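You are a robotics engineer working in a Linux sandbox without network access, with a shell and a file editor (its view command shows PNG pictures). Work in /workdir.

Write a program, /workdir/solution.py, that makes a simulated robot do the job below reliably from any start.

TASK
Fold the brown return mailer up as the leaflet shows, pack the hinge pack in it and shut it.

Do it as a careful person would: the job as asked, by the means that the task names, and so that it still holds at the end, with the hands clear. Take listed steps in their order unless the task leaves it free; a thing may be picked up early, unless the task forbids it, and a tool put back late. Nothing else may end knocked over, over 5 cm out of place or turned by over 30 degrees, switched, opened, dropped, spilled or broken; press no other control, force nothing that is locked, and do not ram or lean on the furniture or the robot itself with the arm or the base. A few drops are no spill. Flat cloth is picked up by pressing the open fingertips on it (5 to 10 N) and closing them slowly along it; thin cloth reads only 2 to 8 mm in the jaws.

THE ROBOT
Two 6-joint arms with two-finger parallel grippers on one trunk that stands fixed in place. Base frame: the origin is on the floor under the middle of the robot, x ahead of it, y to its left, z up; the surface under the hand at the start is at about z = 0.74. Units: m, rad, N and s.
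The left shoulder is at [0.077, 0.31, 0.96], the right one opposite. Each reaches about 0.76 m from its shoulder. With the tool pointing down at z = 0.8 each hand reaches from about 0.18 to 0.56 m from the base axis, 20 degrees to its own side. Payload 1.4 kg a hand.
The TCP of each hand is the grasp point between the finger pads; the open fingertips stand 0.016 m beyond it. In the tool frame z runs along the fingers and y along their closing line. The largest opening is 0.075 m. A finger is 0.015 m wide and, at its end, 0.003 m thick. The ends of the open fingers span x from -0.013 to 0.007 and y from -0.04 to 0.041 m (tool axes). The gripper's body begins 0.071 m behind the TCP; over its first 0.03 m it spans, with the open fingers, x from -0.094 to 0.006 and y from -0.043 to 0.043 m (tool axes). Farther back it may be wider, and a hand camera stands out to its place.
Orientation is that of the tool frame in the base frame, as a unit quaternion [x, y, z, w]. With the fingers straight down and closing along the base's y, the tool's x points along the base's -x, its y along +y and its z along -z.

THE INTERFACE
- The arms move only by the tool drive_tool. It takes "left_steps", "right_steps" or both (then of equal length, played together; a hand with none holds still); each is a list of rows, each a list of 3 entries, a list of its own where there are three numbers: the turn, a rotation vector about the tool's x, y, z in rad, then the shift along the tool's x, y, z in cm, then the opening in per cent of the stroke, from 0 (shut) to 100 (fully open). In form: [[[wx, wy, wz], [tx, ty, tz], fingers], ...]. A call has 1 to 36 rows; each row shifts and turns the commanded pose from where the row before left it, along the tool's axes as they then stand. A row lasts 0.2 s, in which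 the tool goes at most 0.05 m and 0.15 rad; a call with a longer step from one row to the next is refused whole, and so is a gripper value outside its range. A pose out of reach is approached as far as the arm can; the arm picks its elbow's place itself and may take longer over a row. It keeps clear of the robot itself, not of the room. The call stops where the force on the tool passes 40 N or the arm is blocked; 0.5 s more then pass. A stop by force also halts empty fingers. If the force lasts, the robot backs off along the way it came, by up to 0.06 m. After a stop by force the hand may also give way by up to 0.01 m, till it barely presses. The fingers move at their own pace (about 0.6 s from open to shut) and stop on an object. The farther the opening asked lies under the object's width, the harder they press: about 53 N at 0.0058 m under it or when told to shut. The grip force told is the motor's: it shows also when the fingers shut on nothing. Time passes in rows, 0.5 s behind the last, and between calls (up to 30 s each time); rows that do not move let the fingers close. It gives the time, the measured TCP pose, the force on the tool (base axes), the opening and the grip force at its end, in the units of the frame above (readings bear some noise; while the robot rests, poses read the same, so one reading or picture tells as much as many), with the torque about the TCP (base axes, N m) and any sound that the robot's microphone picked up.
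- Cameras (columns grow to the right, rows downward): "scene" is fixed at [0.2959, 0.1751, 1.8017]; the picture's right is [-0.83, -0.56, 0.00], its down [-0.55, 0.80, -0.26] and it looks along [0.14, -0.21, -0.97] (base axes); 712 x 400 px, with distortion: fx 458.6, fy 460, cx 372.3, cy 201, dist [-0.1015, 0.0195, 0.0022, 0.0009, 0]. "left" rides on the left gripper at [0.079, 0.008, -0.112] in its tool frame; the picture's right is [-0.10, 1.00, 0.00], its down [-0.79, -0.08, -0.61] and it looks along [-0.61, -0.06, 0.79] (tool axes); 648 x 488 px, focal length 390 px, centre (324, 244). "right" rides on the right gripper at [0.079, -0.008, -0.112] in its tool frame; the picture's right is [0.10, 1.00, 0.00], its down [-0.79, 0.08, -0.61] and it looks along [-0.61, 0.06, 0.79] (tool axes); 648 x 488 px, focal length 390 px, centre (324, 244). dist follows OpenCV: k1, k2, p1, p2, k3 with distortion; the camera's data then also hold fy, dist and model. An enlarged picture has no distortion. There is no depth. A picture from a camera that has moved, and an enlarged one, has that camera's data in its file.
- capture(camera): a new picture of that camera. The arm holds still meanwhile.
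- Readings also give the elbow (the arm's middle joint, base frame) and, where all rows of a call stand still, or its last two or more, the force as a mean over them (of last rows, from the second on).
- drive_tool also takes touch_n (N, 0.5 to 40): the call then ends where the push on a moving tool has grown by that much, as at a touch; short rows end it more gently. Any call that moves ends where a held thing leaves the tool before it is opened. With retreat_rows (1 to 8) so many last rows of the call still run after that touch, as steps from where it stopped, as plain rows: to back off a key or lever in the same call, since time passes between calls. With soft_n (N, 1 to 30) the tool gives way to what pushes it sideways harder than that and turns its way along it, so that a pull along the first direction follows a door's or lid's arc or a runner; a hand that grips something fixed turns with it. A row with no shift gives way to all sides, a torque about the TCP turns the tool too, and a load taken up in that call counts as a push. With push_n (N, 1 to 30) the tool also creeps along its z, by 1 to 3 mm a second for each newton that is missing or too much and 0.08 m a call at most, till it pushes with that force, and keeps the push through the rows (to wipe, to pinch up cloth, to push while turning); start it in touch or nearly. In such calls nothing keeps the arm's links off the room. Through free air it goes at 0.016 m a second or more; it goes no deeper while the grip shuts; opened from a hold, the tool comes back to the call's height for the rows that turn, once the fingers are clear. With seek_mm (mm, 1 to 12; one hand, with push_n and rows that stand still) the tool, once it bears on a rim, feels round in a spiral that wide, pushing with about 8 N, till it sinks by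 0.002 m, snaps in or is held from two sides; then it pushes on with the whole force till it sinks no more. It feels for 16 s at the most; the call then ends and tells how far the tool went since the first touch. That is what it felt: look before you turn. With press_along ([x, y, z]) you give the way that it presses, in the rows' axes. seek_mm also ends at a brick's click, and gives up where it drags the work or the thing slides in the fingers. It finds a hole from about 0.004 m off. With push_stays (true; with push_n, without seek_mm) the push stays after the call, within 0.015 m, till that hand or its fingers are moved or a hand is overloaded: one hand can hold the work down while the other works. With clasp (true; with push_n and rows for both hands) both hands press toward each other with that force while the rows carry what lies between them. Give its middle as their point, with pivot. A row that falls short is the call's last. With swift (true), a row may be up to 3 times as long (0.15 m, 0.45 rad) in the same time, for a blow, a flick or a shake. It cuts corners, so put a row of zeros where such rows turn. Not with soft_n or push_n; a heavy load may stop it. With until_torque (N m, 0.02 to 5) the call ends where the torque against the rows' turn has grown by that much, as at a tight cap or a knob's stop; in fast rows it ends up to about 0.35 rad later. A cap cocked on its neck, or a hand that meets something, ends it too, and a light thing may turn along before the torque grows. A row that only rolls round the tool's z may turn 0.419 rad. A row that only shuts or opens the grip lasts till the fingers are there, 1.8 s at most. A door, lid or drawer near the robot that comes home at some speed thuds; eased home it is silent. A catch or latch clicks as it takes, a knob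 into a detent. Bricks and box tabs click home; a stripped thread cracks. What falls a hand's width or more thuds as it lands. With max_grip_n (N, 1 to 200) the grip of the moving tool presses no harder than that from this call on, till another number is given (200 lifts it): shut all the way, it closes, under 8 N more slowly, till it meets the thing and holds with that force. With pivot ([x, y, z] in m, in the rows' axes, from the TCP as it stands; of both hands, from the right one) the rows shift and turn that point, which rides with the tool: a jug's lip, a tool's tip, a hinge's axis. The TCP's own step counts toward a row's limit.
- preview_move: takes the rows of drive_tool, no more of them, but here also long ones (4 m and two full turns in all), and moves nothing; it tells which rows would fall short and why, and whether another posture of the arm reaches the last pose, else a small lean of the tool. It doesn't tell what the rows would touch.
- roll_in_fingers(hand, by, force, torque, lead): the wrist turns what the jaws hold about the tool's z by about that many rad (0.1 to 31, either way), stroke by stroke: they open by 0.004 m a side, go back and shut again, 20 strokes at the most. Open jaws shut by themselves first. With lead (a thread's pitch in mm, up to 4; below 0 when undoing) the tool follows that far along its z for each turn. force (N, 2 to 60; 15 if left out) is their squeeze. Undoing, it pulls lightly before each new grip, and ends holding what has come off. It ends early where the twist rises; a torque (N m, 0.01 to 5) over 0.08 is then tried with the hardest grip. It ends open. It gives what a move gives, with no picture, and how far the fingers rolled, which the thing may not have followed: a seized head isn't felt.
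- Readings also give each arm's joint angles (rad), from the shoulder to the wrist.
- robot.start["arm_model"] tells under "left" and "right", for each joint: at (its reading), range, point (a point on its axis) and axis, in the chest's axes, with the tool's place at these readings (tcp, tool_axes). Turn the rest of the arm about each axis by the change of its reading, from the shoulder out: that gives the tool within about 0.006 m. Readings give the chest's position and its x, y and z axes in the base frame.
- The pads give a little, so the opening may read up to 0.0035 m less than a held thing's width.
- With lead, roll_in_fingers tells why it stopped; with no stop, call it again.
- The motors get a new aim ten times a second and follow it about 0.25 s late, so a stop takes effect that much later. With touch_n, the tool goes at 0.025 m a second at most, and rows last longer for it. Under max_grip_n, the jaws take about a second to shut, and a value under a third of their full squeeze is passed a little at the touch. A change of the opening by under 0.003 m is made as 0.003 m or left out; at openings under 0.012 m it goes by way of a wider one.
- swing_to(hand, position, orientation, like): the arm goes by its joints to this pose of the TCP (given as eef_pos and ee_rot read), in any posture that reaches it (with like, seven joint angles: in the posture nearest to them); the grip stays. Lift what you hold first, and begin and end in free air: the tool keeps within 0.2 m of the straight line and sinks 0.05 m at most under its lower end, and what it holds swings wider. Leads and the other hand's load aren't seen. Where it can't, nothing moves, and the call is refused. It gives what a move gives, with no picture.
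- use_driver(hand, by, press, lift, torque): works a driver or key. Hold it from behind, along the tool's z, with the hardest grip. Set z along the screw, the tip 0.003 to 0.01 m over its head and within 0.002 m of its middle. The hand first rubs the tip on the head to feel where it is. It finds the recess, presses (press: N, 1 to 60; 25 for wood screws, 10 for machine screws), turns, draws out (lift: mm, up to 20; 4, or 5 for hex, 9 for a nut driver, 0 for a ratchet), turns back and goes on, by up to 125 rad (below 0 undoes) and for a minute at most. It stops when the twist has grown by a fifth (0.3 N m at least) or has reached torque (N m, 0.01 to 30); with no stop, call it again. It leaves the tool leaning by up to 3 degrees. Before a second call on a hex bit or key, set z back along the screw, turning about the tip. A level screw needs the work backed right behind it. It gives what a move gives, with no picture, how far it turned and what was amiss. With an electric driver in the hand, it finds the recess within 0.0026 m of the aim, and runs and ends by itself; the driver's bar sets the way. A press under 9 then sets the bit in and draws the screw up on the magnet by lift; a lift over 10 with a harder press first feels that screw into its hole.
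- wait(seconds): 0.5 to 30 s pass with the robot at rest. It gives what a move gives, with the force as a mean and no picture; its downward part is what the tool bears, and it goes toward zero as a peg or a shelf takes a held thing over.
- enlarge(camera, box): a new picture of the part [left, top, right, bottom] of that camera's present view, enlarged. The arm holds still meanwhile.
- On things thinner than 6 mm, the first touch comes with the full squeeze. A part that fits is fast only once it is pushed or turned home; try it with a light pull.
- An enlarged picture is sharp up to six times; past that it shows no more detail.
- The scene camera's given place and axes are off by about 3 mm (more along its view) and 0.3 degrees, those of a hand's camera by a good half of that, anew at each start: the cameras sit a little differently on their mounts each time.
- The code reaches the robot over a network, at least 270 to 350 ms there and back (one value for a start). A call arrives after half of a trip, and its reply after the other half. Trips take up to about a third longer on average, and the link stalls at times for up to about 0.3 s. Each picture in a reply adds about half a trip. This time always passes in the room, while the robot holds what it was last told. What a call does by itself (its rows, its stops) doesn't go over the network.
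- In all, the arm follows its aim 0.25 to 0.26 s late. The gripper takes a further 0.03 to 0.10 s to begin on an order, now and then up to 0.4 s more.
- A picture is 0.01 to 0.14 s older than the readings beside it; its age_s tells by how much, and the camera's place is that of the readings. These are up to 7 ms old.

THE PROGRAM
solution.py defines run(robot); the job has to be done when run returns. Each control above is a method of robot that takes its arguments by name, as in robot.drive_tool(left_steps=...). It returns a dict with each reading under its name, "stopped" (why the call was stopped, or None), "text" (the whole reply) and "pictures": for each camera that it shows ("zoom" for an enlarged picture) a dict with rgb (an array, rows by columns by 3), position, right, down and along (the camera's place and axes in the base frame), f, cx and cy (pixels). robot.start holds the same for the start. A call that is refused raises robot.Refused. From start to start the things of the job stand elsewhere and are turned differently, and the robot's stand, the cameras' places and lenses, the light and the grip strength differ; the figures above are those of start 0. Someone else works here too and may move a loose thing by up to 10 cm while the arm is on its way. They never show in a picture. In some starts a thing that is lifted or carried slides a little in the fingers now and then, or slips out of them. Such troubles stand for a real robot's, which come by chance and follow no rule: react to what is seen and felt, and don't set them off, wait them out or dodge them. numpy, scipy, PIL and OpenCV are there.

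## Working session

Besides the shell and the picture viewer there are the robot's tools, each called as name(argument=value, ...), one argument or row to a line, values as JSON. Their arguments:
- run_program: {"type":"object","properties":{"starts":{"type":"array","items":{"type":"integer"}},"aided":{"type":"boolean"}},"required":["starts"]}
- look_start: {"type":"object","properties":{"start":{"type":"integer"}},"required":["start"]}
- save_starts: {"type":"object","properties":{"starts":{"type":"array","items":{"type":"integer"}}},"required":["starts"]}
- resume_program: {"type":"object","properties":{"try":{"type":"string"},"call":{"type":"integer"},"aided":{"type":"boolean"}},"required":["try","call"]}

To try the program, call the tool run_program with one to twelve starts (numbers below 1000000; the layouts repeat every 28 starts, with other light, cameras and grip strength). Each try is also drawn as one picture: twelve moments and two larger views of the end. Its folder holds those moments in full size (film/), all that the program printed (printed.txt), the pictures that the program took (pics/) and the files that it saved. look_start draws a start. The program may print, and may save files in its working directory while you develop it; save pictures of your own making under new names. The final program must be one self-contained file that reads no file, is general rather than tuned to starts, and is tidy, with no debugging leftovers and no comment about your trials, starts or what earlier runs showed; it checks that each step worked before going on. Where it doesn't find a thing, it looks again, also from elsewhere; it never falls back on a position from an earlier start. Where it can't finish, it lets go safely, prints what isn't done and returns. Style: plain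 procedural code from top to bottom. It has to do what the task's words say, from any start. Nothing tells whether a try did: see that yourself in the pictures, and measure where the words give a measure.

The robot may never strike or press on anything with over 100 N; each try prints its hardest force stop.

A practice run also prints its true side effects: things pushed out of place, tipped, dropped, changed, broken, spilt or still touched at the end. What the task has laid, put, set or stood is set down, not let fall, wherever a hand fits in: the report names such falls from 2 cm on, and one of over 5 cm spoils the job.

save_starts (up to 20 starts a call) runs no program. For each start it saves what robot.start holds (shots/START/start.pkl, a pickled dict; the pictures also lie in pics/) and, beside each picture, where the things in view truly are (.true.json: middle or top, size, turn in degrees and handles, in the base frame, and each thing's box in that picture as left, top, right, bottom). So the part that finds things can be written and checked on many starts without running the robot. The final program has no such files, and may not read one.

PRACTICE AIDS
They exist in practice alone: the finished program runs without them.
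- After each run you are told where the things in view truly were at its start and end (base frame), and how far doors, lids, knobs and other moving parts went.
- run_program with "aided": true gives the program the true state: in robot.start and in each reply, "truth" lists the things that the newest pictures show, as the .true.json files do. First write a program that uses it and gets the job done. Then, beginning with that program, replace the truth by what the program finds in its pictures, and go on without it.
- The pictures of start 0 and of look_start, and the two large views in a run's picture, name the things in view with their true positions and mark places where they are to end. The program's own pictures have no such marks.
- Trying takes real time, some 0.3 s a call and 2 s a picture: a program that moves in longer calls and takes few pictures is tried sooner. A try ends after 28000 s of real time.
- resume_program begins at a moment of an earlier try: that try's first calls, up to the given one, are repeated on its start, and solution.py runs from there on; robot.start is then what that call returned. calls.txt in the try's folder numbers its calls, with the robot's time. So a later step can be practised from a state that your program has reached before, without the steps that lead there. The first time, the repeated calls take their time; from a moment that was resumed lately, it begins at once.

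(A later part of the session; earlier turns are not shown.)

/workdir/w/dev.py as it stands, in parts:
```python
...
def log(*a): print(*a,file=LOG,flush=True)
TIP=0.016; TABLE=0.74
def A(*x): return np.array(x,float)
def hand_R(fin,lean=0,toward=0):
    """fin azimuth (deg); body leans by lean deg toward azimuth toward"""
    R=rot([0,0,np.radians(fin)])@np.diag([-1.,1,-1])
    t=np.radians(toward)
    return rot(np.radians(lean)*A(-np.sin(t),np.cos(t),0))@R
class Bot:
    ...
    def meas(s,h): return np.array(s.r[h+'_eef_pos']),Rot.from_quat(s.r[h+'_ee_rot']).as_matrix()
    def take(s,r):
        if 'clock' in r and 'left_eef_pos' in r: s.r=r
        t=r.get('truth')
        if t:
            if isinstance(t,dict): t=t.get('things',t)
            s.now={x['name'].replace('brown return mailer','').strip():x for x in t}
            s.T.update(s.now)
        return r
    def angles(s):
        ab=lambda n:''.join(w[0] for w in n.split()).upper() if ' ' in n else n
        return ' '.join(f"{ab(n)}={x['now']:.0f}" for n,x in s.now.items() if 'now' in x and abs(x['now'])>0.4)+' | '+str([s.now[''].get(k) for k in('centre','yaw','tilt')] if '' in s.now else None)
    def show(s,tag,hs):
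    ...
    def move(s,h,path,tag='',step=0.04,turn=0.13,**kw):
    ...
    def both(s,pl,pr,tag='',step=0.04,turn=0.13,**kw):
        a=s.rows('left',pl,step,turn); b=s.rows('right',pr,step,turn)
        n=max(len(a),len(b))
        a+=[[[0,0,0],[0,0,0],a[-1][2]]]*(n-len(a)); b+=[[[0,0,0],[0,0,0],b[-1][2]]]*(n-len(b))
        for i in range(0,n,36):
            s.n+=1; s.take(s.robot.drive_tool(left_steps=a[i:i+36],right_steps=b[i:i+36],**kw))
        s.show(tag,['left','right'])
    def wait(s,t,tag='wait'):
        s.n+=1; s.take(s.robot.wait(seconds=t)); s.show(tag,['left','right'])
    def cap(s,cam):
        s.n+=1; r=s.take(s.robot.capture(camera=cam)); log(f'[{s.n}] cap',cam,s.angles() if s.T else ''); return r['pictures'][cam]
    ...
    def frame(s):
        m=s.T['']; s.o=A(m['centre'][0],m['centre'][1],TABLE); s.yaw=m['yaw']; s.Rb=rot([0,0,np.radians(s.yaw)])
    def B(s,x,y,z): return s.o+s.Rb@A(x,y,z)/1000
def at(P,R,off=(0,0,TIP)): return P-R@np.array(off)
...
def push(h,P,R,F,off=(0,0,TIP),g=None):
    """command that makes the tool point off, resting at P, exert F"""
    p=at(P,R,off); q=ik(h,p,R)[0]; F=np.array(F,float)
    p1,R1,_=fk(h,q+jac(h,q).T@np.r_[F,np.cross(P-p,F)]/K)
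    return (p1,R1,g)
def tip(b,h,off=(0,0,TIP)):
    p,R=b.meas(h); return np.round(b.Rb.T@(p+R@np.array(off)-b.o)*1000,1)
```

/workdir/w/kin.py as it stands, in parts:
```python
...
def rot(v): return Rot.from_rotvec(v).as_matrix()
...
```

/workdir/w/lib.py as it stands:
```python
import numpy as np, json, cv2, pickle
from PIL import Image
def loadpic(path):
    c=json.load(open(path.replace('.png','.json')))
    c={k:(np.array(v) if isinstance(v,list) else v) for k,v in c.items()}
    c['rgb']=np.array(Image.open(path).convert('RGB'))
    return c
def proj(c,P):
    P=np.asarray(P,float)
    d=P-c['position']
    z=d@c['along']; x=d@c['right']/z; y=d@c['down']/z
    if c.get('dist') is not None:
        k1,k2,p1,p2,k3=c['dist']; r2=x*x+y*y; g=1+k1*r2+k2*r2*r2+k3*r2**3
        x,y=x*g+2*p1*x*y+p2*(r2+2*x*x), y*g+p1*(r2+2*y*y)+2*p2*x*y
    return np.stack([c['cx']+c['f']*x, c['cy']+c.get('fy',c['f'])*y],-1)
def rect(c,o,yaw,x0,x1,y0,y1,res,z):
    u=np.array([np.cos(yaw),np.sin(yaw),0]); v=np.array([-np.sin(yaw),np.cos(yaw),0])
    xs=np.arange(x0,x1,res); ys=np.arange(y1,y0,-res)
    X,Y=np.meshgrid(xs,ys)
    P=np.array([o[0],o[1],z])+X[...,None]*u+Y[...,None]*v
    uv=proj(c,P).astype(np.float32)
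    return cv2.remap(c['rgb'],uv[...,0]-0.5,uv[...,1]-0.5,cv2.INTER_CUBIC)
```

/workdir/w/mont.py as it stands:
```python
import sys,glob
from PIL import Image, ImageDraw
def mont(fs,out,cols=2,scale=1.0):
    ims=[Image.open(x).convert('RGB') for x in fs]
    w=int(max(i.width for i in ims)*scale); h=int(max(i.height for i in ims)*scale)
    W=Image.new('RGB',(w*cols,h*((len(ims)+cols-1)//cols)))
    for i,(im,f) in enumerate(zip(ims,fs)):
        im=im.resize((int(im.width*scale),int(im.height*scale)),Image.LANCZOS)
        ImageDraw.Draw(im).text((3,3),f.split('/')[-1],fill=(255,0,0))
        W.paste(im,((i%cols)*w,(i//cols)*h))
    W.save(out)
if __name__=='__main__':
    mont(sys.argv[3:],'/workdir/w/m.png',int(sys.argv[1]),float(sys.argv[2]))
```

View /workdir/w/m.png

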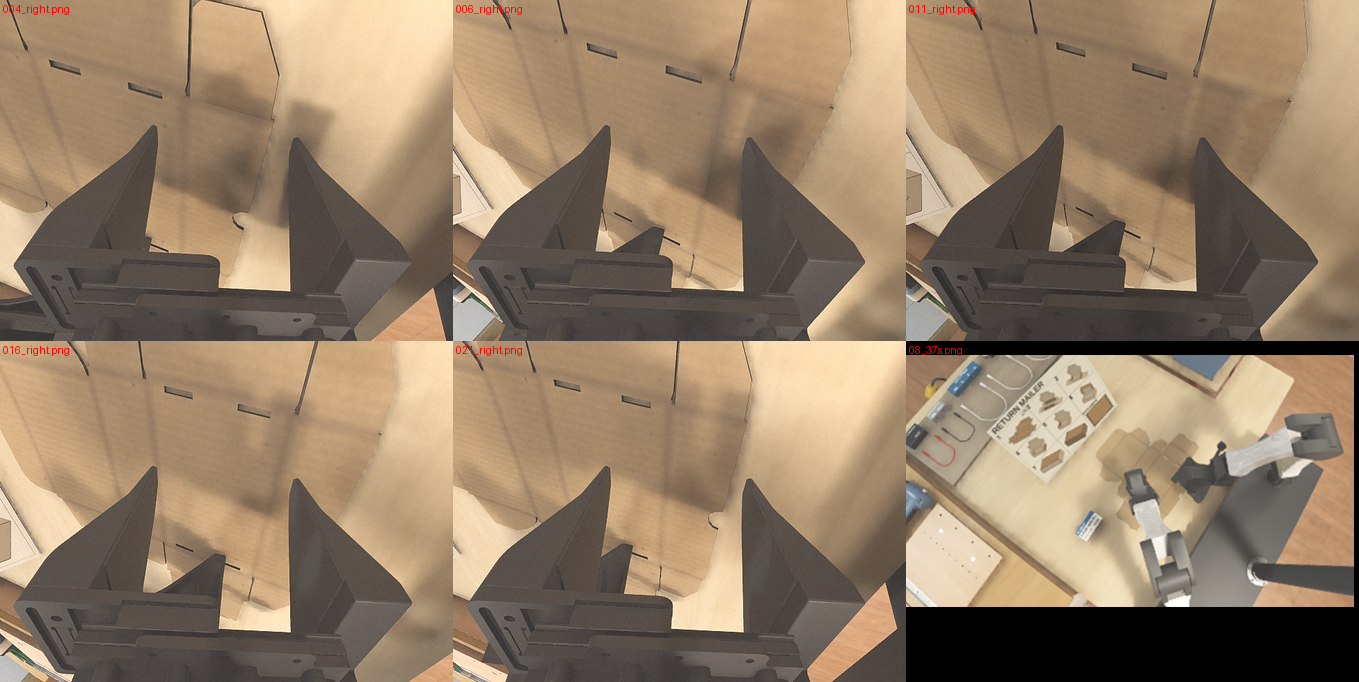

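```bash
cd /workdir && cat >> w/dev.py <<'E'
def tipw(b,h,off=(0,0,TIP)):
    p,R=b.meas(h); return p+R@np.array(off)
E
cat > solution.py <<'E'
import sys; sys.path.insert(0,'/workdir/w')
from dev import *
def run(robot):
    b=Bot(robot); b.frame()
    RL=hand_R(-20,30,110); RR=hand_R(b.yaw+180,22,200)
    off=(0,0.0375,TIP) if (RR[:,1]@b.Rb[:,1])<0 else (0,-0.0375,TIP)
    b.both([(at(b.B(-50,-10,200),RL),RL,0),(at(b.B(-50,-10,30),RL),RL,0)],[(at(b.B(50,-122,120),RR,off),RR,100),(at(b.B(50,-122,25),RR,off),RR,100)],'above')
    b.both([(at(b.B(-50,-10,-3),RL),RL,0)],[(at(b.B(50,-122,-6),RR,off),RR,100)],'down',step=0.01)
    b.move('left',[push('left',tipw(b,'left'),RL,(0,0,-14))],'hold',step=0.01)
    log(tip(b,'left'),tip(b,'right',off))
    ey=b.Rb[:,1]; ez=A(0,0,1); P0=tipw(b,'right',off)
    b.move('right',[push('right',P0+ey*0.025,RR,ey*1-ez*3,off)],'in',step=0.004)
    log(tip(b,'right',off)); b.cap('right')
    P1=tipw(b,'right',off)
    b.move('right',[push('right',P1,RR,ey*6-ez*2,off)],'load',step=0.004)
    log(tip(b,'right',off)); b.cap('right')
    for phi in (2,5,10,20,30,45,60,75,90):
        a=np.radians(phi); rad=-np.cos(a)*ey+np.sin(a)*ez; tan=np.sin(a)*ey+np.cos(a)*ez
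        P=P1+0.053*(rad+ey)
        b.move('right',[push('right',P,RR,-rad*6*np.cos(a)+tan*0.5,off)],f'phi{phi}',step=0.004)
        log(tip(b,'right',off))
        if phi in (20,60): b.cap('right')
    b.move('right',[push('right',b.B(50,-120,50),RR,(0,0,0),off)],'back',step=0.01)
    b.cap('right')
    for i in range(2): b.wait(5)
E
```

```text
(no output)
```

run_program(
  starts=[0],
  aided=true,
)

```text
start 0: the program ran to its end; ended at 41 s after 22 calls; force stops 0; side effects: mailer is still touched; picture: runs/011_start0/film.png
truly, at the start (base frame, m): brown return mailer middle [0.395, -0.1, 0.741], turned -95.0 degrees; hinge pack middle [0.508, 0.188, 0.753], turned -88.0 degrees; brown return mailer inside top [0.399, -0.101, 0.743], turned -95.0 degrees; brown return mailer right front ear middle [0.307, -0.207, 0.741], turned to -0.0 degrees (shut 90.0, open 0.0); brown return mailer front wall middle [0.315, -0.094, 0.741], turned to -0.0 degrees (shut 90.0, open 0.0); brown return mailer right outer wall middle [0.385, -0.22, 0.741], turned to -0.0 degrees (shut 90.0, open 0.0); brown return mailer right wall top middle [0.383, -0.25, 0.741], turned to 0.0 degrees (shut 90.0, open 0.0); brown return mailer right inner wall middle [0.381, -0.279, 0.741], turned to 0.0 degrees (shut 90.0, open 0.0); brown return mailer right back ear middle [0.465, -0.22, 0.741], turned to 0.0 degrees (shut 90.0, open 0.0); brown return mailer left front ear middle [0.325, 0.019, 0.741], turned to -0.0 degrees (shut 90.0, open 0.0); brown return mailer back wall middle [0.475, -0.107, 0.741], turned to -0.0 degrees (shut 90.0, open 0.0); brown return mailer left outer wall middle [0.404, 0.019, 0.741], turned to -0.0 degrees (shut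 90.0, open 0.0); brown return mailer left wall top middle [0.406, 0.049, 0.741], turned to 0.0 degrees (shut 90.0, open 0.0); brown return mailer right lid wing middle [0.547, -0.214, 0.741], turned to 0.0 degrees (shut 90.0, open 0.0); brown return mailer left back ear middle [0.483, 0.007, 0.741], turned to 0.0 degrees (shut 90.0, open 0.0); brown return mailer lid middle [0.554, -0.113, 0.741], turned to -0.0 degrees (shut 90.0, open 0.0)
truly, at the end (base frame, m): brown return mailer middle [0.4, -0.1, 0.741], turned -92.0 degrees; hinge pack middle [0.508, 0.188, 0.753], turned -88.0 degrees; brown return mailer inside top [0.404, -0.1, 0.743], turned -92.0 degrees; brown return mailer left outer wall middle [0.404, 0.02, 0.742], turned to 0.0 degrees (shut 90.0, open 0.0); brown return mailer front wall middle [0.32, -0.097, 0.741], turned to 0.0 degrees (shut 90.0, open 0.0); brown return mailer right front ear middle [0.317, -0.211, 0.742], turned to 0.0 degrees (shut 90.0, open 0.0); brown return mailer left front ear middle [0.324, 0.016, 0.742], turned to 0.0 degrees (shut 90.0, open 0.0); brown return mailer left wall top middle [0.405, 0.05, 0.742], turned to -0.0 degrees (shut 90.0, open 0.0); brown return mailer back wall middle [0.48, -0.103, 0.742], turned to 0.0 degrees (shut 90.0, open 0.0); brown return mailer left back ear middle [0.483, 0.011, 0.742], turned to 0.0 degrees (shut 90.0, open 0.0); brown return mailer left inner wall middle [0.406, 0.079, 0.742], turned to -0.0 degrees (shut 90.0, open 0.0); brown return mailer right outer wall middle [0.396, -0.22, 0.742], turned to 0.0 degrees (shut 90.0, open 0.0); brown return mailer right wall top middle [0.395, -0.25, 0.742], turned to -0.0 degrees (shut 90.0, open 0.0); brown return mailer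 right inner wall middle [0.394, -0.279, 0.742], turned to -0.0 degrees (shut 90.0, open 0.0); brown return mailer left lid wing middle [0.563, -0.004, 0.742], turned to 0.0 degrees (shut 90.0, open 0.0); brown return mailer lid middle [0.559, -0.105, 0.742], turned to -0.0 degrees (shut 90.0, open 0.0)
truly, parts that move: brown return mailer right front ear turns from 90 (shut) to 0 (open) degrees: -0 at the start, -0 to -0 on the way, 0 at the end; brown return mailer front wall turns from 90 (shut) to 0 (open) degrees: -0 at the start, -0 to 0.1 on the way, 0 at the end; brown return mailer right outer wall turns from 90 (shut) to 0 (open) degrees: -0 at the start, -0 to -0 on the way, 0 at the end; brown return mailer right wall top turns from 90 (shut) to 0 (open) degrees: 0 at the start, 0 to 0 on the way, -0 at the end; brown return mailer right inner wall turns from 90 (shut) to 0 (open) degrees: 0 at the start, 0 to 0 on the way, -0 at the end; brown return mailer right back ear turns from 90 (shut) to 0 (open) degrees: 0 at the start, 0 to 0 on the way, -0 at the end; brown return mailer left front ear turns from 90 (shut) to 0 (open) degrees: -0 at the start, -0 to -0 on the way, 0 at the end; brown return mailer back wall turns from 90 (shut) to 0 (open) degrees: -0 at the start, -0 to 0.1 on the way, 0 at the end
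```

```bash
cd /workdir && R=$(ls -d runs/* | tail -1); cat $R/log.txt | cut -c1-220;  python3 w/mont.py 3 0.6 $(ls $R/pics/*.png | grep -v /000) $R/film/08*
```

```text
[1] 4s above l [387.1, -41.0, 786.7] e[-0.4, -0.8, -2.8] F[-3.4, 5.0, 1.2] g0.0 r [297.9, -145.9, 794.0] e[0.6, 0.6, -1.4] F[0.3, 0.8, 0.8] g74.9   | [[0.395, -0.1, 0.741], -95.0, 0]
[2] 6s down l [390.9, -43.0, 761.6] e[-4.2, 1.2, -10.7] F[-2.1, 0.9, 3.3] g0.0 r [299.1, -144.6, 770.9] e[-0.6, -0.7, -9.3] F[-3.3, -1.9, 16.1] g74.9   | [[0.396, -0.101, 0.741], -94.0, 0]
[3] 8s hold l [390.5, -40.3, 758.6] e[-37.3, 45.2, -50.1] F[0.5, -0.5, 12.6] g0.0   | [[0.396, -0.101, 0.741], -94.0, 0]
[-52.   -6.3   4.7] [  49.1 -121.2    3.2]
[4] 11s in r [304.0, -146.7, 768.7] e[20.3, -1.7, -0.0] F[-8.5, 0.4, 9.7] g74.9   | [[0.396, -0.101, 0.741], -94.0, 0]
[  51.  -118.5    3.6]
[5] cap right  | [[0.396, -0.101, 0.741], -94.0, 0]
[6] 13s load r [313.5, -148.1, 774.7] e[20.3, 9.5, 12.2] F[-0.7, 1.6, -0.8] g74.9   | [[0.399, -0.1, 0.741], -92.0, 0]
[  51.  -105.6    5.9]
[7] cap right  | [[0.399, -0.1, 0.741], -92.0, 0]
[8] 15s phi2 r [316.5, -147.3, 777.6] e[21.6, 11.1, 15.4] F[-1.6, 0.3, -0.8] g74.9   | [[0.4, -0.1, 0.741], -92.0, 0]
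[  50.  -102.1    8.3]
[9] 16s phi5 r [329.5, -139.3, 788.8] e[8.1, 2.7, 6.3] F[-0.5, -0.2, -0.8] g74.9   | [[0.4, -0.1, 0.741], -92.0, 0]
[ 39.6 -88.2  18.1]
[10] 17s phi10 r [334.4, -137.2, 795.5] e[2.2, -0.3, 3.0] F[1.2, 0.9, -1.3] g74.9   | [[0.4, -0.1, 0.741], -92.0, 0]
[ 37.  -83.   24.4]
[11] 18s phi20 r [333.3, -139.7, 802.1] e[1.3, -0.0, 2.1] F[-0.6, -0.2, -2.5] g74.9   | [[0.4, -0.1, 0.741], -92.0, 0]
[ 39.9 -84.3  31.3]
[12] cap right  | [[0.4, -0.1, 0.741], -92.0, 0]
[13] 20s phi30 r [330.9, -143.6, 806.1] e[2.0, 1.4, 2.6] F[0.3, -0.1, -2.0] g74.9   | [[0.4, -0.1, 0.741], -92.0, 0]
[ 44.1 -86.9  35.8]
[14] 22s phi45 r [329.9, -147.2, 810.9] e[2.3, 1.4, 3.2] F[0.2, 1.6, -1.4] g74.9   | [[0.4, -0.1, 0.741], -92.0, 0]
[ 48.7 -88.8  41.6]
[15] 23s phi60 r [333.9, -149.7, 816.6] e[1.3, 1.0, 1.8] F[2.1, 4.5, -2.6] g74.9   | [[0.4, -0.1, 0.741], -92.0, 0]
[ 51.1 -85.5  48.1]
[16] cap right  | [[0.4, -0.1, 0.741], -92.0, 0]
[17] 25s phi75 r [342.7, -149.0, 823.2] e[0.9, -1.3, -0.9] F[-2.5, 0.8, 0.1] g74.9   | [[0.4, -0.1, 0.741], -92.0, 0]
[ 49.5 -77.1  55. ]
[18] 26s phi90 r [357.6, -150.6, 826.3] e[0.3, 0.1, -0.5] F[-1.5, -1.3, -0.2] g74.9   | [[0.4, -0.1, 0.741], -92.0, 0]
[ 49.6 -62.2  58.3]
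[19] 29s back r [301.8, -144.0, 816.4] e[-1.3, -1.5, 1.2] F[1.0, -0.2, -1.6] g74.9   | [[0.4, -0.1, 0.741], -92.0, 0]
[20] cap right  | [[0.4, -0.1, 0.741], -92.0, 0]
[21] 35s wait l [391.7, -39.2, 758.5] e[-38.5, 44.1, -50.0] F[-0.5, 0.0, 13.4] g0.0 r [301.8, -144.0, 816.4] e[-1.3, -1.5, 1.2] F[1.1, 1.3, -0.8] g74.9   | [[0.4, -0.1, 0.741], -92.0, 0]
[22] 41s wait l [391.7, -39.2, 758.5] e[-38.5, 44.1, -50.0] F[-0.5, -1.0, 12.3] g0.0 r [301.8, -144.0, 816.5] e[-1.3, -1.5, 1.1] F[0.9, 0.4, -0.9] g74.9   | [[0.4, -0.1, 0.741], -92.0, 0]
```

View /workdir/w/m.png

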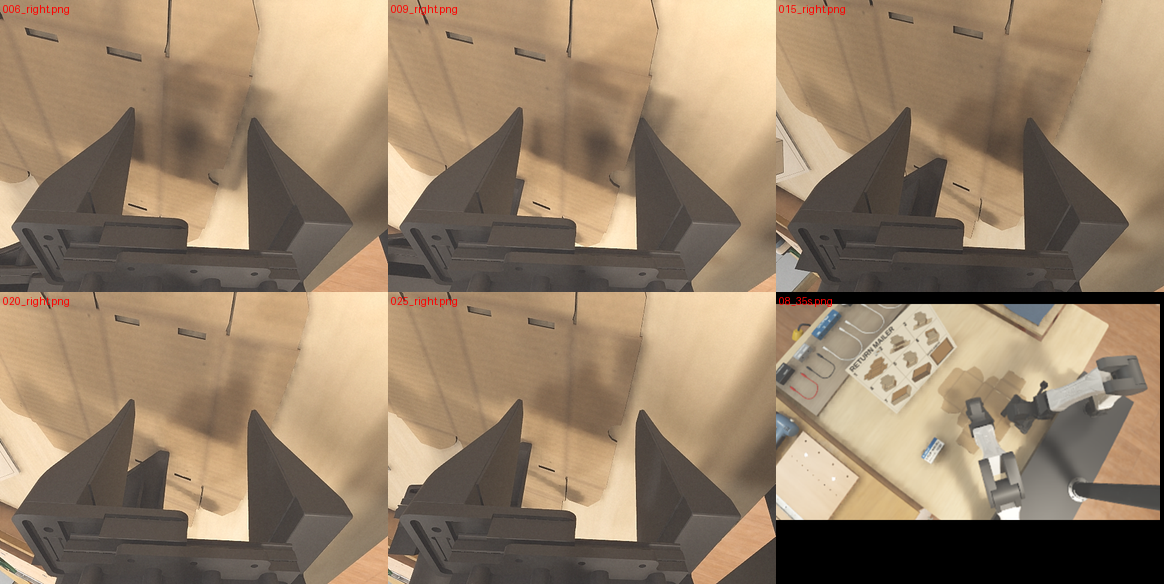

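```bash
cd /workdir && cat > solution.py <<'E'
import sys; sys.path.insert(0,'/workdir/w')
from dev import *
def run(robot):
    b=Bot(robot); b.frame(); h='right'
    ex,ey,ez=b.Rb.T
    R0=hand_R(b.yaw+180); s=np.sign(R0[:,1]@ey)
    Rt=lambda deg: rot(-ex*np.radians(deg))@R0     # + : body leans inward, outer finger rises
    offA=lambda g:(0,s*g/2,TIP)
    mid=b.B(40,-79,0); zs=[]
    b.move(h,[(at(mid+ez*0.1,R0),R0,100)],'above')
    for d in (-8,8):
        R=Rt(d); b.move(h,[(at(mid+ez*0.02,R),R,100)],'tilt'); b.move(h,[(at(mid-ez*0.01,R),R,100)],'down',step=0.008)
        p,Rm=b.meas(h); zs.append([(p+Rm@A(0,k*s*0.038,TIP))[2] for k in (1,-1)]); log(zs[-1])
    # reading heights of A on card, B on table
    zA=zs[1][0]; zB=zs[0][1]; lev=np.degrees((zB-zA)/0.076); log('level',lev)
    R=Rt(lev+0.3); b.move(h,[(at(mid+ez*0.02,R),R,100)],'tilt'); b.move(h,[(at(mid-ez*0.002,R),R,100)],'down',step=0.008)
    PA=tipw(b,h,offA(0.075))
    b.move(h,[push(h,PA,R,-ez*12,offA(0.075),100)],'press',step=0.008); log(tip(b,h,offA(0.075)),tip(b,h,offA(-0.075))); b.cap(h)
    b.move(h,[push(h,PA,R,-ez*12,offA(0.068),50)]*3,'close',max_grip_n=7)
    g=b.r[h+'_finger_gap']; log(tip(b,h,offA(g)),tip(b,h,offA(-g))); b.cap(h)
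    for d in (2,4,8,14,20,28,36):
        R=Rt(lev+d); g=b.r[h+'_finger_gap']
        b.move(h,[push(h,PA,R,-ez*12,offA(g),50)],f'rot{d}',turn=0.05)
        g=b.r[h+'_finger_gap']; log(tip(b,h,offA(g)),tip(b,h,offA(-g)))
        if d in (8,36): b.cap(h)
    b.move(h,[push(h,PA,R,-ez*12,offA(0.075),100)],'open')
    b.cap(h); b.wait(5)
E
```

```text
(no output)
```

run_program(
  starts=[0],
  aided=true,
)

```text
start 0: the program ran to its end; ended at 35 s after 23 calls; force stops 0; side effects: mailer is still touched; picture: runs/012_start0/film.png
truly, at the start (base frame, m): brown return mailer middle [0.395, -0.1, 0.741], turned -95.0 degrees; hinge pack middle [0.508, 0.188, 0.753], turned -88.0 degrees; brown return mailer inside top [0.399, -0.101, 0.743], turned -95.0 degrees; brown return mailer right front ear middle [0.307, -0.207, 0.741], turned to -0.0 degrees (shut 90.0, open 0.0); brown return mailer front wall middle [0.315, -0.094, 0.741], turned to -0.0 degrees (shut 90.0, open 0.0); brown return mailer right outer wall middle [0.385, -0.22, 0.741], turned to -0.0 degrees (shut 90.0, open 0.0); brown return mailer right wall top middle [0.383, -0.25, 0.741], turned to 0.0 degrees (shut 90.0, open 0.0); brown return mailer right inner wall middle [0.381, -0.279, 0.741], turned to 0.0 degrees (shut 90.0, open 0.0); brown return mailer right back ear middle [0.465, -0.22, 0.741], turned to 0.0 degrees (shut 90.0, open 0.0); brown return mailer left front ear middle [0.325, 0.019, 0.741], turned to -0.0 degrees (shut 90.0, open 0.0); brown return mailer back wall middle [0.475, -0.107, 0.741], turned to -0.0 degrees (shut 90.0, open 0.0); brown return mailer left outer wall middle [0.404, 0.019, 0.741], turned to -0.0 degrees (shut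 90.0, open 0.0); brown return mailer left wall top middle [0.406, 0.049, 0.741], turned to 0.0 degrees (shut 90.0, open 0.0); brown return mailer right lid wing middle [0.547, -0.214, 0.741], turned to 0.0 degrees (shut 90.0, open 0.0); brown return mailer left back ear middle [0.483, 0.007, 0.741], turned to 0.0 degrees (shut 90.0, open 0.0); brown return mailer lid middle [0.554, -0.113, 0.741], turned to -0.0 degrees (shut 90.0, open 0.0)
truly, at the end (base frame, m): brown return mailer middle [0.391, -0.1, 0.741], turned -94.0 degrees; hinge pack middle [0.508, 0.188, 0.753], turned -88.0 degrees; brown return mailer front wall middle [0.311, -0.094, 0.742], turned to 0.1 degrees (shut 90.0, open 0.0); brown return mailer right front ear middle [0.304, -0.207, 0.742], turned to 0.0 degrees (shut 90.0, open 0.0); brown return mailer right outer wall middle [0.382, -0.22, 0.742], turned to 0.3 degrees (shut 90.0, open 0.0); brown return mailer right wall top middle [0.38, -0.25, 0.742], turned to -0.0 degrees (shut 90.0, open 0.0); brown return mailer back wall middle [0.472, -0.106, 0.742], turned to -0.0 degrees (shut 90.0, open 0.0); brown return mailer right inner wall middle [0.377, -0.279, 0.742], turned to -0.0 degrees (shut 90.0, open 0.0); brown return mailer left front ear middle [0.321, 0.019, 0.742], turned to 0.0 degrees (shut 90.0, open 0.0); brown return mailer left outer wall middle [0.401, 0.019, 0.742], turned to 0.0 degrees (shut 90.0, open 0.0); brown return mailer left wall top middle [0.403, 0.049, 0.742], turned to -0.0 degrees (shut 90.0, open 0.0); brown return mailer left back ear middle [0.479, 0.007, 0.742], turned to 0.0 degrees (shut 90.0, open 0.0); brown return mailer lid middle [0.55, -0.112, 0.742], turned to 0.0 degrees (shut 90.0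, open 0.0); brown return mailer right lid wing middle [0.544, -0.213, 0.741], turned to 0.0 degrees (shut 90.0, open 0.0); brown return mailer left inner wall middle [0.405, 0.078, 0.742], turned to -0.0 degrees (shut 90.0, open 0.0); brown return mailer left lid wing middle [0.559, -0.012, 0.742], turned to 0.0 degrees (shut 90.0, open 0.0)
truly, parts that move: brown return mailer right front ear turns from 90 (shut) to 0 (open) degrees: -0 at the start, -0 to -0 on the way, 0 at the end; brown return mailer front wall turns from 90 (shut) to 0 (open) degrees: -0 at the start, -0 to 0.3 on the way, 0.1 at the end; brown return mailer right outer wall turns from 90 (shut) to 0 (open) degrees: -0 at the start, -0 to 0.4 on the way, 0.3 at the end; brown return mailer right wall top turns from 90 (shut) to 0 (open) degrees: 0 at the start, 0 to 0 on the way, -0 at the end; brown return mailer right inner wall turns from 90 (shut) to 0 (open) degrees: 0 at the start, 0 to 0 on the way, -0 at the end; brown return mailer right back ear turns from 90 (shut) to 0 (open) degrees: 0 at the start, 0 to 0 on the way, 0 at the end; brown return mailer left front ear turns from 90 (shut) to 0 (open) degrees: -0 at the start, -0 to -0 on the way, 0 at the end; brown return mailer back wall turns from 90 (shut) to 0 (open) degrees: -0 at the start, -0 to -0 on the way, -0 at the end
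```

```bash
cd /workdir && R=$(ls -d runs/* | tail -1); cat $R/log.txt | cut -c1-180;  python3 w/mont.py 3 0.6 $(ls $R/pics/*.png | grep -v /000) $R/film/08*
```

```text
[1] 3s above r [313.6, -133.8, 857.2] e[-0.8, 0.8, -1.2] F[-5.0, -4.4, 0.2] g74.9   | [[0.395, -0.1, 0.741], -95.0, 0]
[2] 5s tilt r [311.7, -130.7, 778.8] e[-1.1, -2.1, -3.0] F[-0.9, -2.5, 2.0] g74.9   | [[0.395, -0.1, 0.741], -95.0, 0]
[3] 6s down r [311.9, -130.5, 759.9] e[-1.3, -2.3, -14.1] F[-2.1, -3.0, 11.2] g74.9   | [[0.395, -0.1, 0.741], -95.0, 0]
[np.float64(0.7492445607519276), np.float64(0.7388567225436187)]
[4] 8s tilt r [315.3, -132.0, 776.5] e[-0.3, -1.2, -0.7] F[-5.0, -3.1, 1.9] g74.9   | [[0.395, -0.1, 0.741], -94.0, 0]
[5] 10s down r [317.7, -130.9, 761.9] e[-2.7, -2.3, -16.1] F[-3.4, -1.1, 10.3] g74.9   | [[0.395, -0.1, 0.741], -94.0, 0]
[np.float64(0.7411375366568915), np.float64(0.7509300064090194)]
level -1.719487138742209
[6] 11s tilt r [312.6, -135.3, 775.1] e[-0.2, 2.4, 0.9] F[4.9, 3.4, -1.7] g74.9   | [[0.395, -0.101, 0.742], -94.0, 0]
[7] 12s down r [314.6, -133.0, 757.9] e[-2.2, 0.1, -3.9] F[0.1, 0.3, 5.7] g74.9   | [[0.395, -0.101, 0.741], -94.0, 0]
[8] 14s press r [313.3, -133.6, 756.4] e[-22.6, -3.3, -16.3] F[-2.4, -1.2, 11.3] g74.9   | [[0.395, -0.101, 0.741], -94.0, 0]
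[ 40.6 -40.7   1.1] [  40.4 -115.6   -0.3]
[9] cap right  | [[0.395, -0.101, 0.741], -94.0, 0]
[10] 16s close r [313.0, -133.5, 756.8] e[-18.0, -3.5, -16.9] F[-2.3, 0.1, 10.8] g70.6   | [[0.395, -0.101, 0.741], -94.0, 0]
[ 40.6 -43.3   1.1] [  40.4 -113.9    0.5]
[11] cap right  | [[0.395, -0.101, 0.741], -94.0, 0]
[12] 18s rot2 r [316.7, -132.6, 757.1] e[-21.2, -3.7, -16.0] F[-2.8, -2.2, 11.5] g57.7   | [[0.394, -0.101, 0.741], -94.0, 0]
[ 39.3 -46.4   0.9] [  39.3 -104.1    1.3]
[13] 20s rot4 r [324.6, -132.1, 757.9] e[-18.4, -3.6, -16.4] F[4.3, 3.4, 9.1] g37.4   | [[0.391, -0.1, 0.741], -94.0, 0]
[ 38.  -49.2   1.3] [ 38.  -86.6   2.6]
[14] 21s rot8 r [328.4, -134.1, 758.8] e[-3.9, -0.5, -17.7] F[-3.0, -1.0, 11.3] g37.1   | [[0.391, -0.1, 0.741], -94.0, 0]
[ 39.7 -47.1   0.5] [ 39.7 -83.9   5.4]
[15] cap right  | [[0.391, -0.1, 0.741], -94.0, 0]
[16] 22s rot14 r [330.7, -134.4, 760.2] e[3.0, 1.8, -19.3] F[-3.4, -0.5, 10.2] g37.1   | [[0.391, -0.1, 0.741], -94.0, 0]
[ 39.8 -46.6   0.4] [ 39.9 -82.8   8.8]
[17] 24s rot20 r [333.5, -135.0, 761.2] e[9.3, 4.0, -21.9] F[-3.2, -0.3, 9.8] g36.7   | [[0.391, -0.1, 0.741], -94.0, 0]
[ 40.3 -46.    0.1] [ 40.2 -80.7  12. ]
[18] 25s rot28 r [337.0, -135.7, 761.8] e[17.8, 6.3, -26.7] F[-5.1, -1.6, 10.4] g36.7   | [[0.391, -0.1, 0.741], -94.0, 0]
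[ 40.7 -45.6  -0.8] [ 40.7 -78.3  15.8]
[19] 27s rot36 r [340.8, -136.5, 761.8] e[24.4, 8.0, -33.0] F[-6.9, -2.5, 11.2] g36.7   | [[0.391, -0.1, 0.741], -94.0, 0]
[ 41.3 -44.9  -1.8] [ 41.3 -75.   19.1]
[20] cap right  | [[0.391, -0.1, 0.741], -94.0, 0]
[21] 28s open r [325.6, -134.0, 773.7] e[19.9, 6.6, -31.5] F[5.0, 2.3, 9.6] g74.1   | [[0.391, -0.1, 0.741], -94.0, 0]
[22] cap right  | [[0.391, -0.1, 0.741], -94.0, 0]
[23] 35s wait l [272.3, 448.9, 987.9] e[-0.1, -0.1, 0.0] F[1.0, -0.4, 0.3] g74.9 r [325.5, -134.2, 773.5] e[20.0, 6.8, -31.3] F[1.6, 0.7, 9.4] g74.1   | [[0.391, -0.1, 0.741], -94.
```

View /workdir/w/m.png

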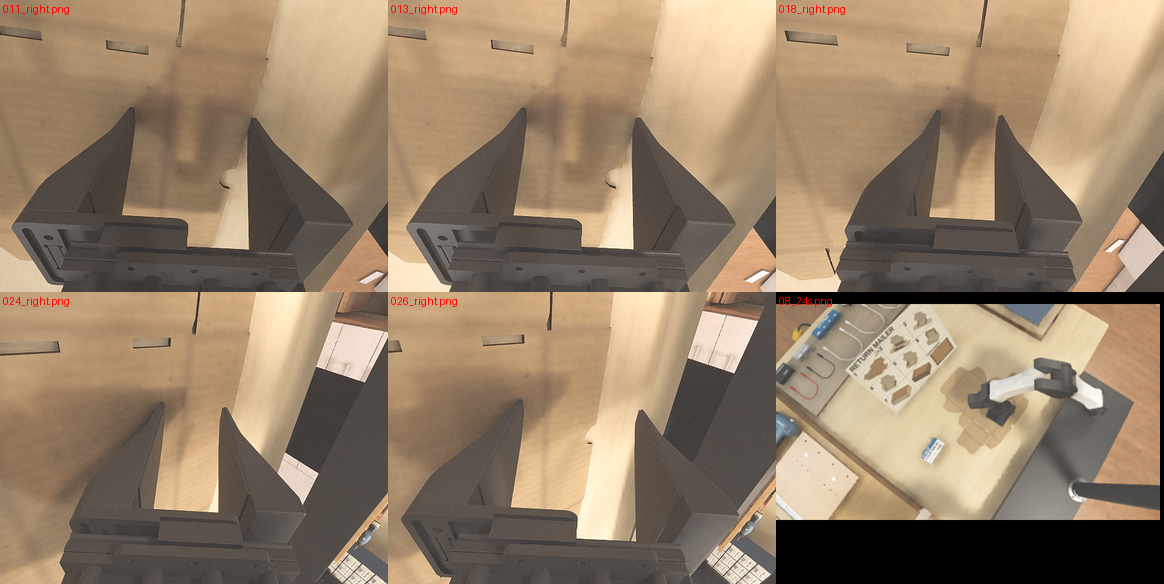

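```bash
cd /workdir && sed -i "s/{x\['now'\]:.0f}/{x['now']:.1f}/; s/abs(x\['now'\])>0.4/abs(x['now'])>0.25/" w/dev.py && cat >> w/dev.py <<'E'
def hz(b,h,box):
    b.n+=1; b.take(b.robot.enlarge(camera=h,box=box))
E
cat > solution.py <<'E'
import sys; sys.path.insert(0,'/workdir/w')
from dev import *
def run(robot):
    b=Bot(robot); b.frame(); h='right'
    ex,ey,ez=b.Rb.T
    R0=hand_R(b.yaw+180); s=np.sign(R0[:,1]@ey)
    Rt=lambda deg: rot(-ex*np.radians(deg))@R0     # + : body leans inward, outer finger rises
    offA=lambda g:(0,s*g/2,TIP)
    mid=b.B(40,-79,0); lev=-3.5
    b.move(h,[(at(mid+ez*0.1,R0),R0,100)],'above')
    R=Rt(lev); b.move(h,[(at(mid+ez*0.02,R),R,100)],'tilt'); b.move(h,[(at(mid-ez*0.002,R),R,100)],'down',step=0.008)
    PA=tipw(b,h,offA(0.075)); box=[350,150,470,240]
    b.move(h,[push(h,PA,R,-ez*16,offA(0.075),100)],'press',step=0.008); log(tip(b,h,offA(0.075)),tip(b,h,offA(-0.075))); hz(b,h,box)
    for f in (7,12,18):
        b.move(h,[push(h,PA,R,-ez*16,offA(0.068),70)]*6,'close',max_grip_n=f)
        g=b.r[h+'_finger_gap']; log(tip(b,h,offA(g)),tip(b,h,offA(-g)),b.r[h+'_grip_force']); hz(b,h,box)
    for d in (1,2,3,4,5,6,8,12):
        R=Rt(lev+d); g=b.r[h+'_finger_gap']
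        b.move(h,[push(h,PA,R,-ez*16,offA(g),70)],f'rot{d}',turn=0.05,max_grip_n=12)
        g=b.r[h+'_finger_gap']; log(tip(b,h,offA(g)),tip(b,h,offA(-g)),b.r[h+'_grip_force']); hz(b,h,box)
E
```

```text
(no output)
```

run_program(
  starts=[0],
  aided=true,
)

```text
start 0: the program ran to its end; ended at 30 s after 27 calls; force stops 0; side effects: mailer is still touched; picture: runs/013_start0/film.png
truly, at the start (base frame, m): brown return mailer middle [0.395, -0.1, 0.741], turned -95.0 degrees; hinge pack middle [0.508, 0.188, 0.753], turned -88.0 degrees; brown return mailer inside top [0.399, -0.101, 0.743], turned -95.0 degrees; brown return mailer right front ear middle [0.307, -0.207, 0.741], turned to -0.0 degrees (shut 90.0, open 0.0); brown return mailer front wall middle [0.315, -0.094, 0.741], turned to -0.0 degrees (shut 90.0, open 0.0); brown return mailer right outer wall middle [0.385, -0.22, 0.741], turned to -0.0 degrees (shut 90.0, open 0.0); brown return mailer right wall top middle [0.383, -0.25, 0.741], turned to 0.0 degrees (shut 90.0, open 0.0); brown return mailer right inner wall middle [0.381, -0.279, 0.741], turned to 0.0 degrees (shut 90.0, open 0.0); brown return mailer right back ear middle [0.465, -0.22, 0.741], turned to 0.0 degrees (shut 90.0, open 0.0); brown return mailer left front ear middle [0.325, 0.019, 0.741], turned to -0.0 degrees (shut 90.0, open 0.0); brown return mailer back wall middle [0.475, -0.107, 0.741], turned to -0.0 degrees (shut 90.0, open 0.0); brown return mailer left outer wall middle [0.404, 0.019, 0.741], turned to -0.0 degrees (shut 90.0, open 0.0); brown return mailer left wall top middle [0.406, 0.049, 0.741], turned to 0.0 degrees (shut 90.0, open 0.0); brown return mailer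 right lid wing middle [0.547, -0.214, 0.741], turned to 0.0 degrees (shut 90.0, open 0.0); brown return mailer left back ear middle [0.483, 0.007, 0.741], turned to 0.0 degrees (shut 90.0, open 0.0); brown return mailer lid middle [0.554, -0.113, 0.741], turned to -0.0 degrees (shut 90.0, open 0.0)
truly, at the end (base frame, m): brown return mailer middle [0.394, -0.1, 0.741], turned -94.0 degrees; hinge pack middle [0.508, 0.188, 0.753], turned -88.0 degrees; brown return mailer inside top [0.398, -0.101, 0.743], turned -94.0 degrees; brown return mailer front wall middle [0.314, -0.094, 0.742], turned to 0.1 degrees (shut 90.0, open 0.0); brown return mailer right front ear middle [0.306, -0.207, 0.742], turned to 0.0 degrees (shut 90.0, open 0.0); brown return mailer right outer wall middle [0.385, -0.22, 0.742], turned to 0.0 degrees (shut 90.0, open 0.0); brown return mailer right wall top middle [0.382, -0.25, 0.742], turned to -0.0 degrees (shut 90.0, open 0.0); brown return mailer right inner wall middle [0.38, -0.279, 0.742], turned to -0.0 degrees (shut 90.0, open 0.0); brown return mailer back wall middle [0.475, -0.107, 0.742], turned to 0.0 degrees (shut 90.0, open 0.0); brown return mailer left front ear middle [0.324, 0.019, 0.742], turned to 0.0 degrees (shut 90.0, open 0.0); brown return mailer right back ear middle [0.464, -0.219, 0.742], turned to 0.0 degrees (shut 90.0, open 0.0); brown return mailer left outer wall middle [0.404, 0.019, 0.742], turned to 0.0 degrees (shut 90.0, open 0.0); brown return mailer left wall top middle [0.406, 0.049, 0.742], turned to -0.0 degrees (shut 90.0, open 0.0); brown return mailer left back ear middle [0.482, 0.007, 0.742], turned to -0.0 degrees (shut 90.0, open 0.0); brown return mailer lid middle [0.553, -0.113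, 0.742], turned to -0.0 degrees (shut 90.0, open 0.0); brown return mailer left inner wall middle [0.408, 0.078, 0.742], turned to -0.0 degrees (shut 90.0, open 0.0)
truly, parts that move: brown return mailer right front ear turns from 90 (shut) to 0 (open) degrees: -0 at the start, -0 to -0 on the way, 0 at the end; brown return mailer front wall turns from 90 (shut) to 0 (open) degrees: -0 at the start, -0 to 11.3 on the way, 0.1 at the end; brown return mailer right outer wall turns from 90 (shut) to 0 (open) degrees: -0 at the start, -0 to -0 on the way, 0 at the end; brown return mailer right wall top turns from 90 (shut) to 0 (open) degrees: 0 at the start, 0 to 0 on the way, -0 at the end; brown return mailer right inner wall turns from 90 (shut) to 0 (open) degrees: 0 at the start, 0 to 0 on the way, -0 at the end; brown return mailer right back ear turns from 90 (shut) to 0 (open) degrees: 0 at the start, 0 to 0 on the way, 0 at the end; brown return mailer left front ear turns from 90 (shut) to 0 (open) degrees: -0 at the start, -0 to -0 on the way, 0 at the end; brown return mailer back wall turns from 90 (shut) to 0 (open) degrees: -0 at the start, -0 to -0 on the way, 0 at the end
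```

```bash
cd /workdir && R=$(ls -d runs/* | tail -1); cat $R/log.txt | cut -c1-180;  python3 w/mont.py 4 0.5 $(ls $R/pics/*.png | grep -v /000)
```

```text
[1] 3s above r [313.6, -133.8, 857.2] e[-0.8, 0.8, -1.2] F[-5.0, -4.4, 0.2] g74.9   | [[0.395, -0.1, 0.741], -95.0, 0]
[2] 5s tilt r [312.6, -130.9, 778.5] e[-0.8, -2.0, -2.5] F[0.3, -1.1, 0.9] g74.9   | [[0.395, -0.1, 0.741], -95.0, 0]
[3] 6s down r [313.0, -130.4, 757.6] e[-1.2, -2.5, -3.6] F[-1.1, -1.6, 2.9] g74.9   | [[0.395, -0.1, 0.741], -95.0, 0]
[4] 8s press r [310.2, -129.1, 755.2] e[-31.8, -8.1, -21.2] F[0.9, -2.2, 14.3] g74.5   | [[0.395, -0.1, 0.741], -94.0, 0]
[ 36.  -43.8   0.8] [  36.3 -118.7   -2.4]
[6] 11s close r [311.3, -130.0, 754.9] e[-28.4, -7.2, -20.9] F[-1.3, -1.2, 16.0] g72.5  FW=0.4 | [[0.394, -0.1, 0.741], -95.0, 0]
[ 37.  -44.    0.2] [  37.  -116.4   -2.4] 5.8
[8] 13s close r [310.6, -129.9, 754.9] e[-27.7, -7.3, -20.9] F[-0.2, 0.1, 14.0] g71.4  FW=0.4 | [[0.394, -0.1, 0.741], -95.0, 0]
[ 37.2 -45.2   0.2] [  36.9 -116.6   -2.4] 8.0
[10] 16s close r [308.2, -130.5, 755.1] e[-25.3, -6.7, -21.1] F[-2.3, -1.3, 16.3] g64.7  FW=1.5 | [[0.394, -0.1, 0.741], -94.0, 0]
[ 38.2 -51.   -0. ] [  37.6 -115.7   -1.8] 12.1
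[12] 18s rot1 r [306.8, -130.8, 755.7] e[-20.3, -5.9, -21.1] F[-3.0, 0.0, 15.9] g60.5  FW=2.3 | [[0.394, -0.1, 0.741], -94.0, 0]
[ 38.9 -54.7   0.1] [  38.1 -115.2   -0.7] 11.0
[14] 19s rot2 r [307.6, -131.2, 756.4] e[-16.8, -4.9, -21.4] F[-6.0, -0.6, 16.0] g60.1  FW=4.1 | [[0.394, -0.1, 0.741], -94.0, 0]
[ 39.3 -54.5   0. ] [  38.4 -114.6    0.8] 10.0
[16] 21s rot3 r [308.1, -131.1, 756.8] e[-15.4, -4.5, -21.3] F[-2.8, 0.3, 15.1] g60.1  FW=5.5 | [[0.394, -0.1, 0.741], -94.0, 0]
[ 39.  -54.4  -0.2] [  38.3 -114.4    1.8] 10.0
[18] 22s rot4 r [308.4, -131.0, 757.8] e[-14.1, -4.1, -21.8] F[-2.8, 0.2, 14.2] g60.1  FW=7.0 | [[0.394, -0.1, 0.741], -94.0, 0]
[ 38.9 -54.4   0.2] [  38.1 -114.4    3.4] 8.9
[20] 24s rot5 r [308.9, -131.4, 758.1] e[-12.9, -3.2, -21.6] F[-3.2, 1.6, 14.2] g60.1  FW=7.9 | [[0.394, -0.1, 0.741], -94.0, 0]
[ 39.2 -54.1   0.1] [  38.5 -114.1    4.1] 9.5
[22] 26s rot6 r [309.4, -131.4, 758.5] e[-11.7, -2.7, -21.6] F[-3.3, -0.9, 14.8] g60.1  FW=9.3 | [[0.394, -0.1, 0.741], -94.0, 0]
[ 39.1 -54.   -0.1] [  38.5 -113.9    5.2] 8.9
[24] 27s rot8 r [310.3, -131.9, 759.3] e[-9.0, -1.2, -21.8] F[-0.7, 2.6, 15.3] g60.1  FW=11.3 | [[0.394, -0.1, 0.741], -94.0, 0]
[ 39.5 -53.6  -0. ] [  38.9 -113.3    6.8] 8.1
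[26] 29s rot12 r [314.4, -132.1, 760.8] e[-5.7, 1.0, -22.4] F[-0.4, -0.3, 14.0] g53.8   | [[0.394, -0.1, 0.741], -94.0, 0]
[ 39.1 -53.9   0.2] [  38.9 -106.8    9.9] 0.0
```

View /workdir/w/m.png

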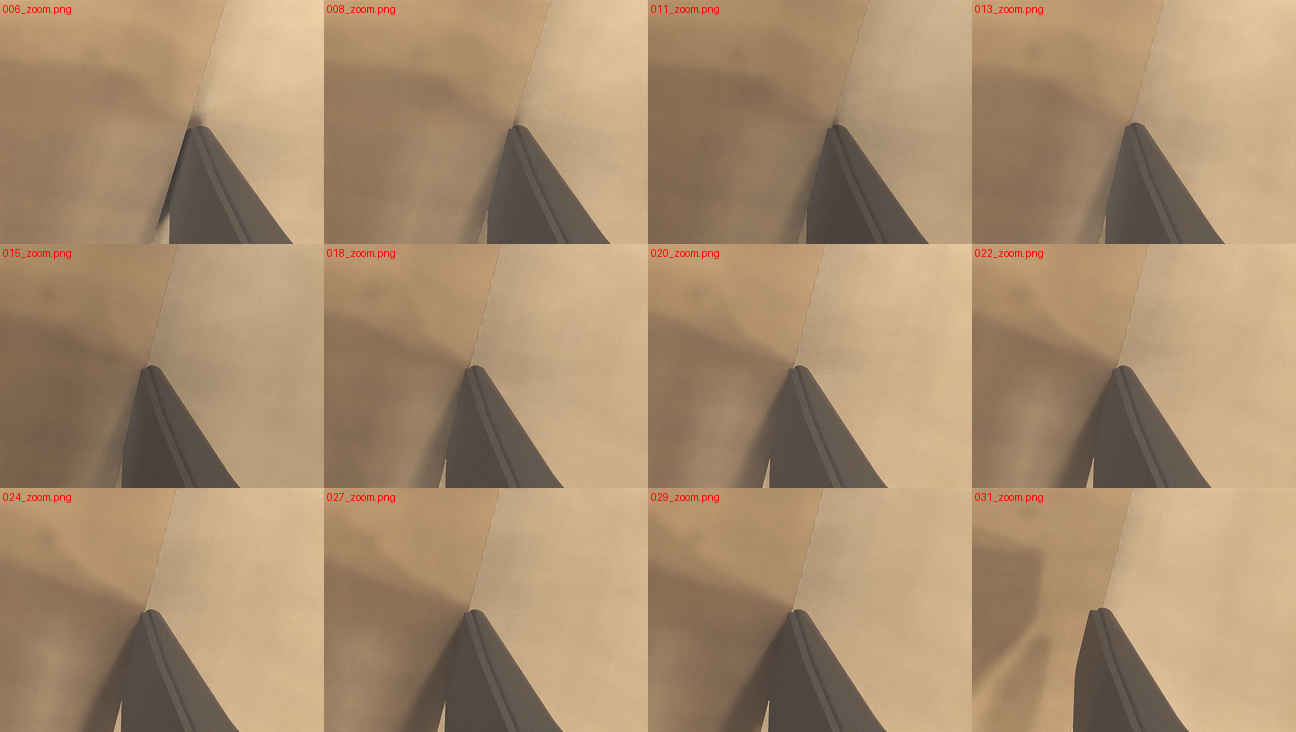

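```bash
cd /workdir && cat > solution.py <<'E'
import sys; sys.path.insert(0,'/workdir/w')
from dev import *
def run(robot):
    b=Bot(robot); b.frame(); h='right'
    ex,ey,ez=b.Rb.T
    R0=hand_R(b.yaw+180); s=np.sign(R0[:,1]@ey)
    Rt=lambda deg: rot(-ex*np.radians(deg))@R0     # + : body leans inward, outer finger rises
    offA=lambda g:(0,s*g/2,TIP)
    mid=b.B(40,-79,0); lev=-3.5
    b.move(h,[(at(mid+ez*0.1,R0),R0,100)],'above')
    R=Rt(lev); b.move(h,[(at(mid+ez*0.02,R),R,100)],'tilt'); b.move(h,[(at(mid-ez*0.002,R),R,100)],'down',step=0.008)
    PA=tipw(b,h,offA(0.075)); PB=tipw(b,h,offA(-0.075)); box=[350,150,470,240]
    N=22
    b.move(h,[push(h,PA,R,-ez*N,offA(0.075),100)],'press',step=0.008); log(tip(b,h,offA(0.075)),tip(b,h,offA(-0.075)))
    for d,g in ((0,0.069),(6,0.065),(14,0.062),(22,0.059),(30,0.056),(40,0.053),(48,0.050)):
        R=Rt(lev+d); P=PA-ey*min(0.072-g,0.012)
        b.move(h,[push(h,P,R,-ez*N,offA(g),g/0.00075)],f'rot{d}',turn=0.05)
        g=b.r[h+'_finger_gap']; log(tip(b,h,offA(g)),tip(b,h,offA(-g)),b.r[h+'_grip_force'],b.r[h+'_moment'])
    b.cap(h)
    b.move(h,[push(h,P,R,-ez*N,offA(0.075),100)],'open')
    b.cap(h); b.wait(5); b.wait(20)
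E
```

```text
(no output)
```

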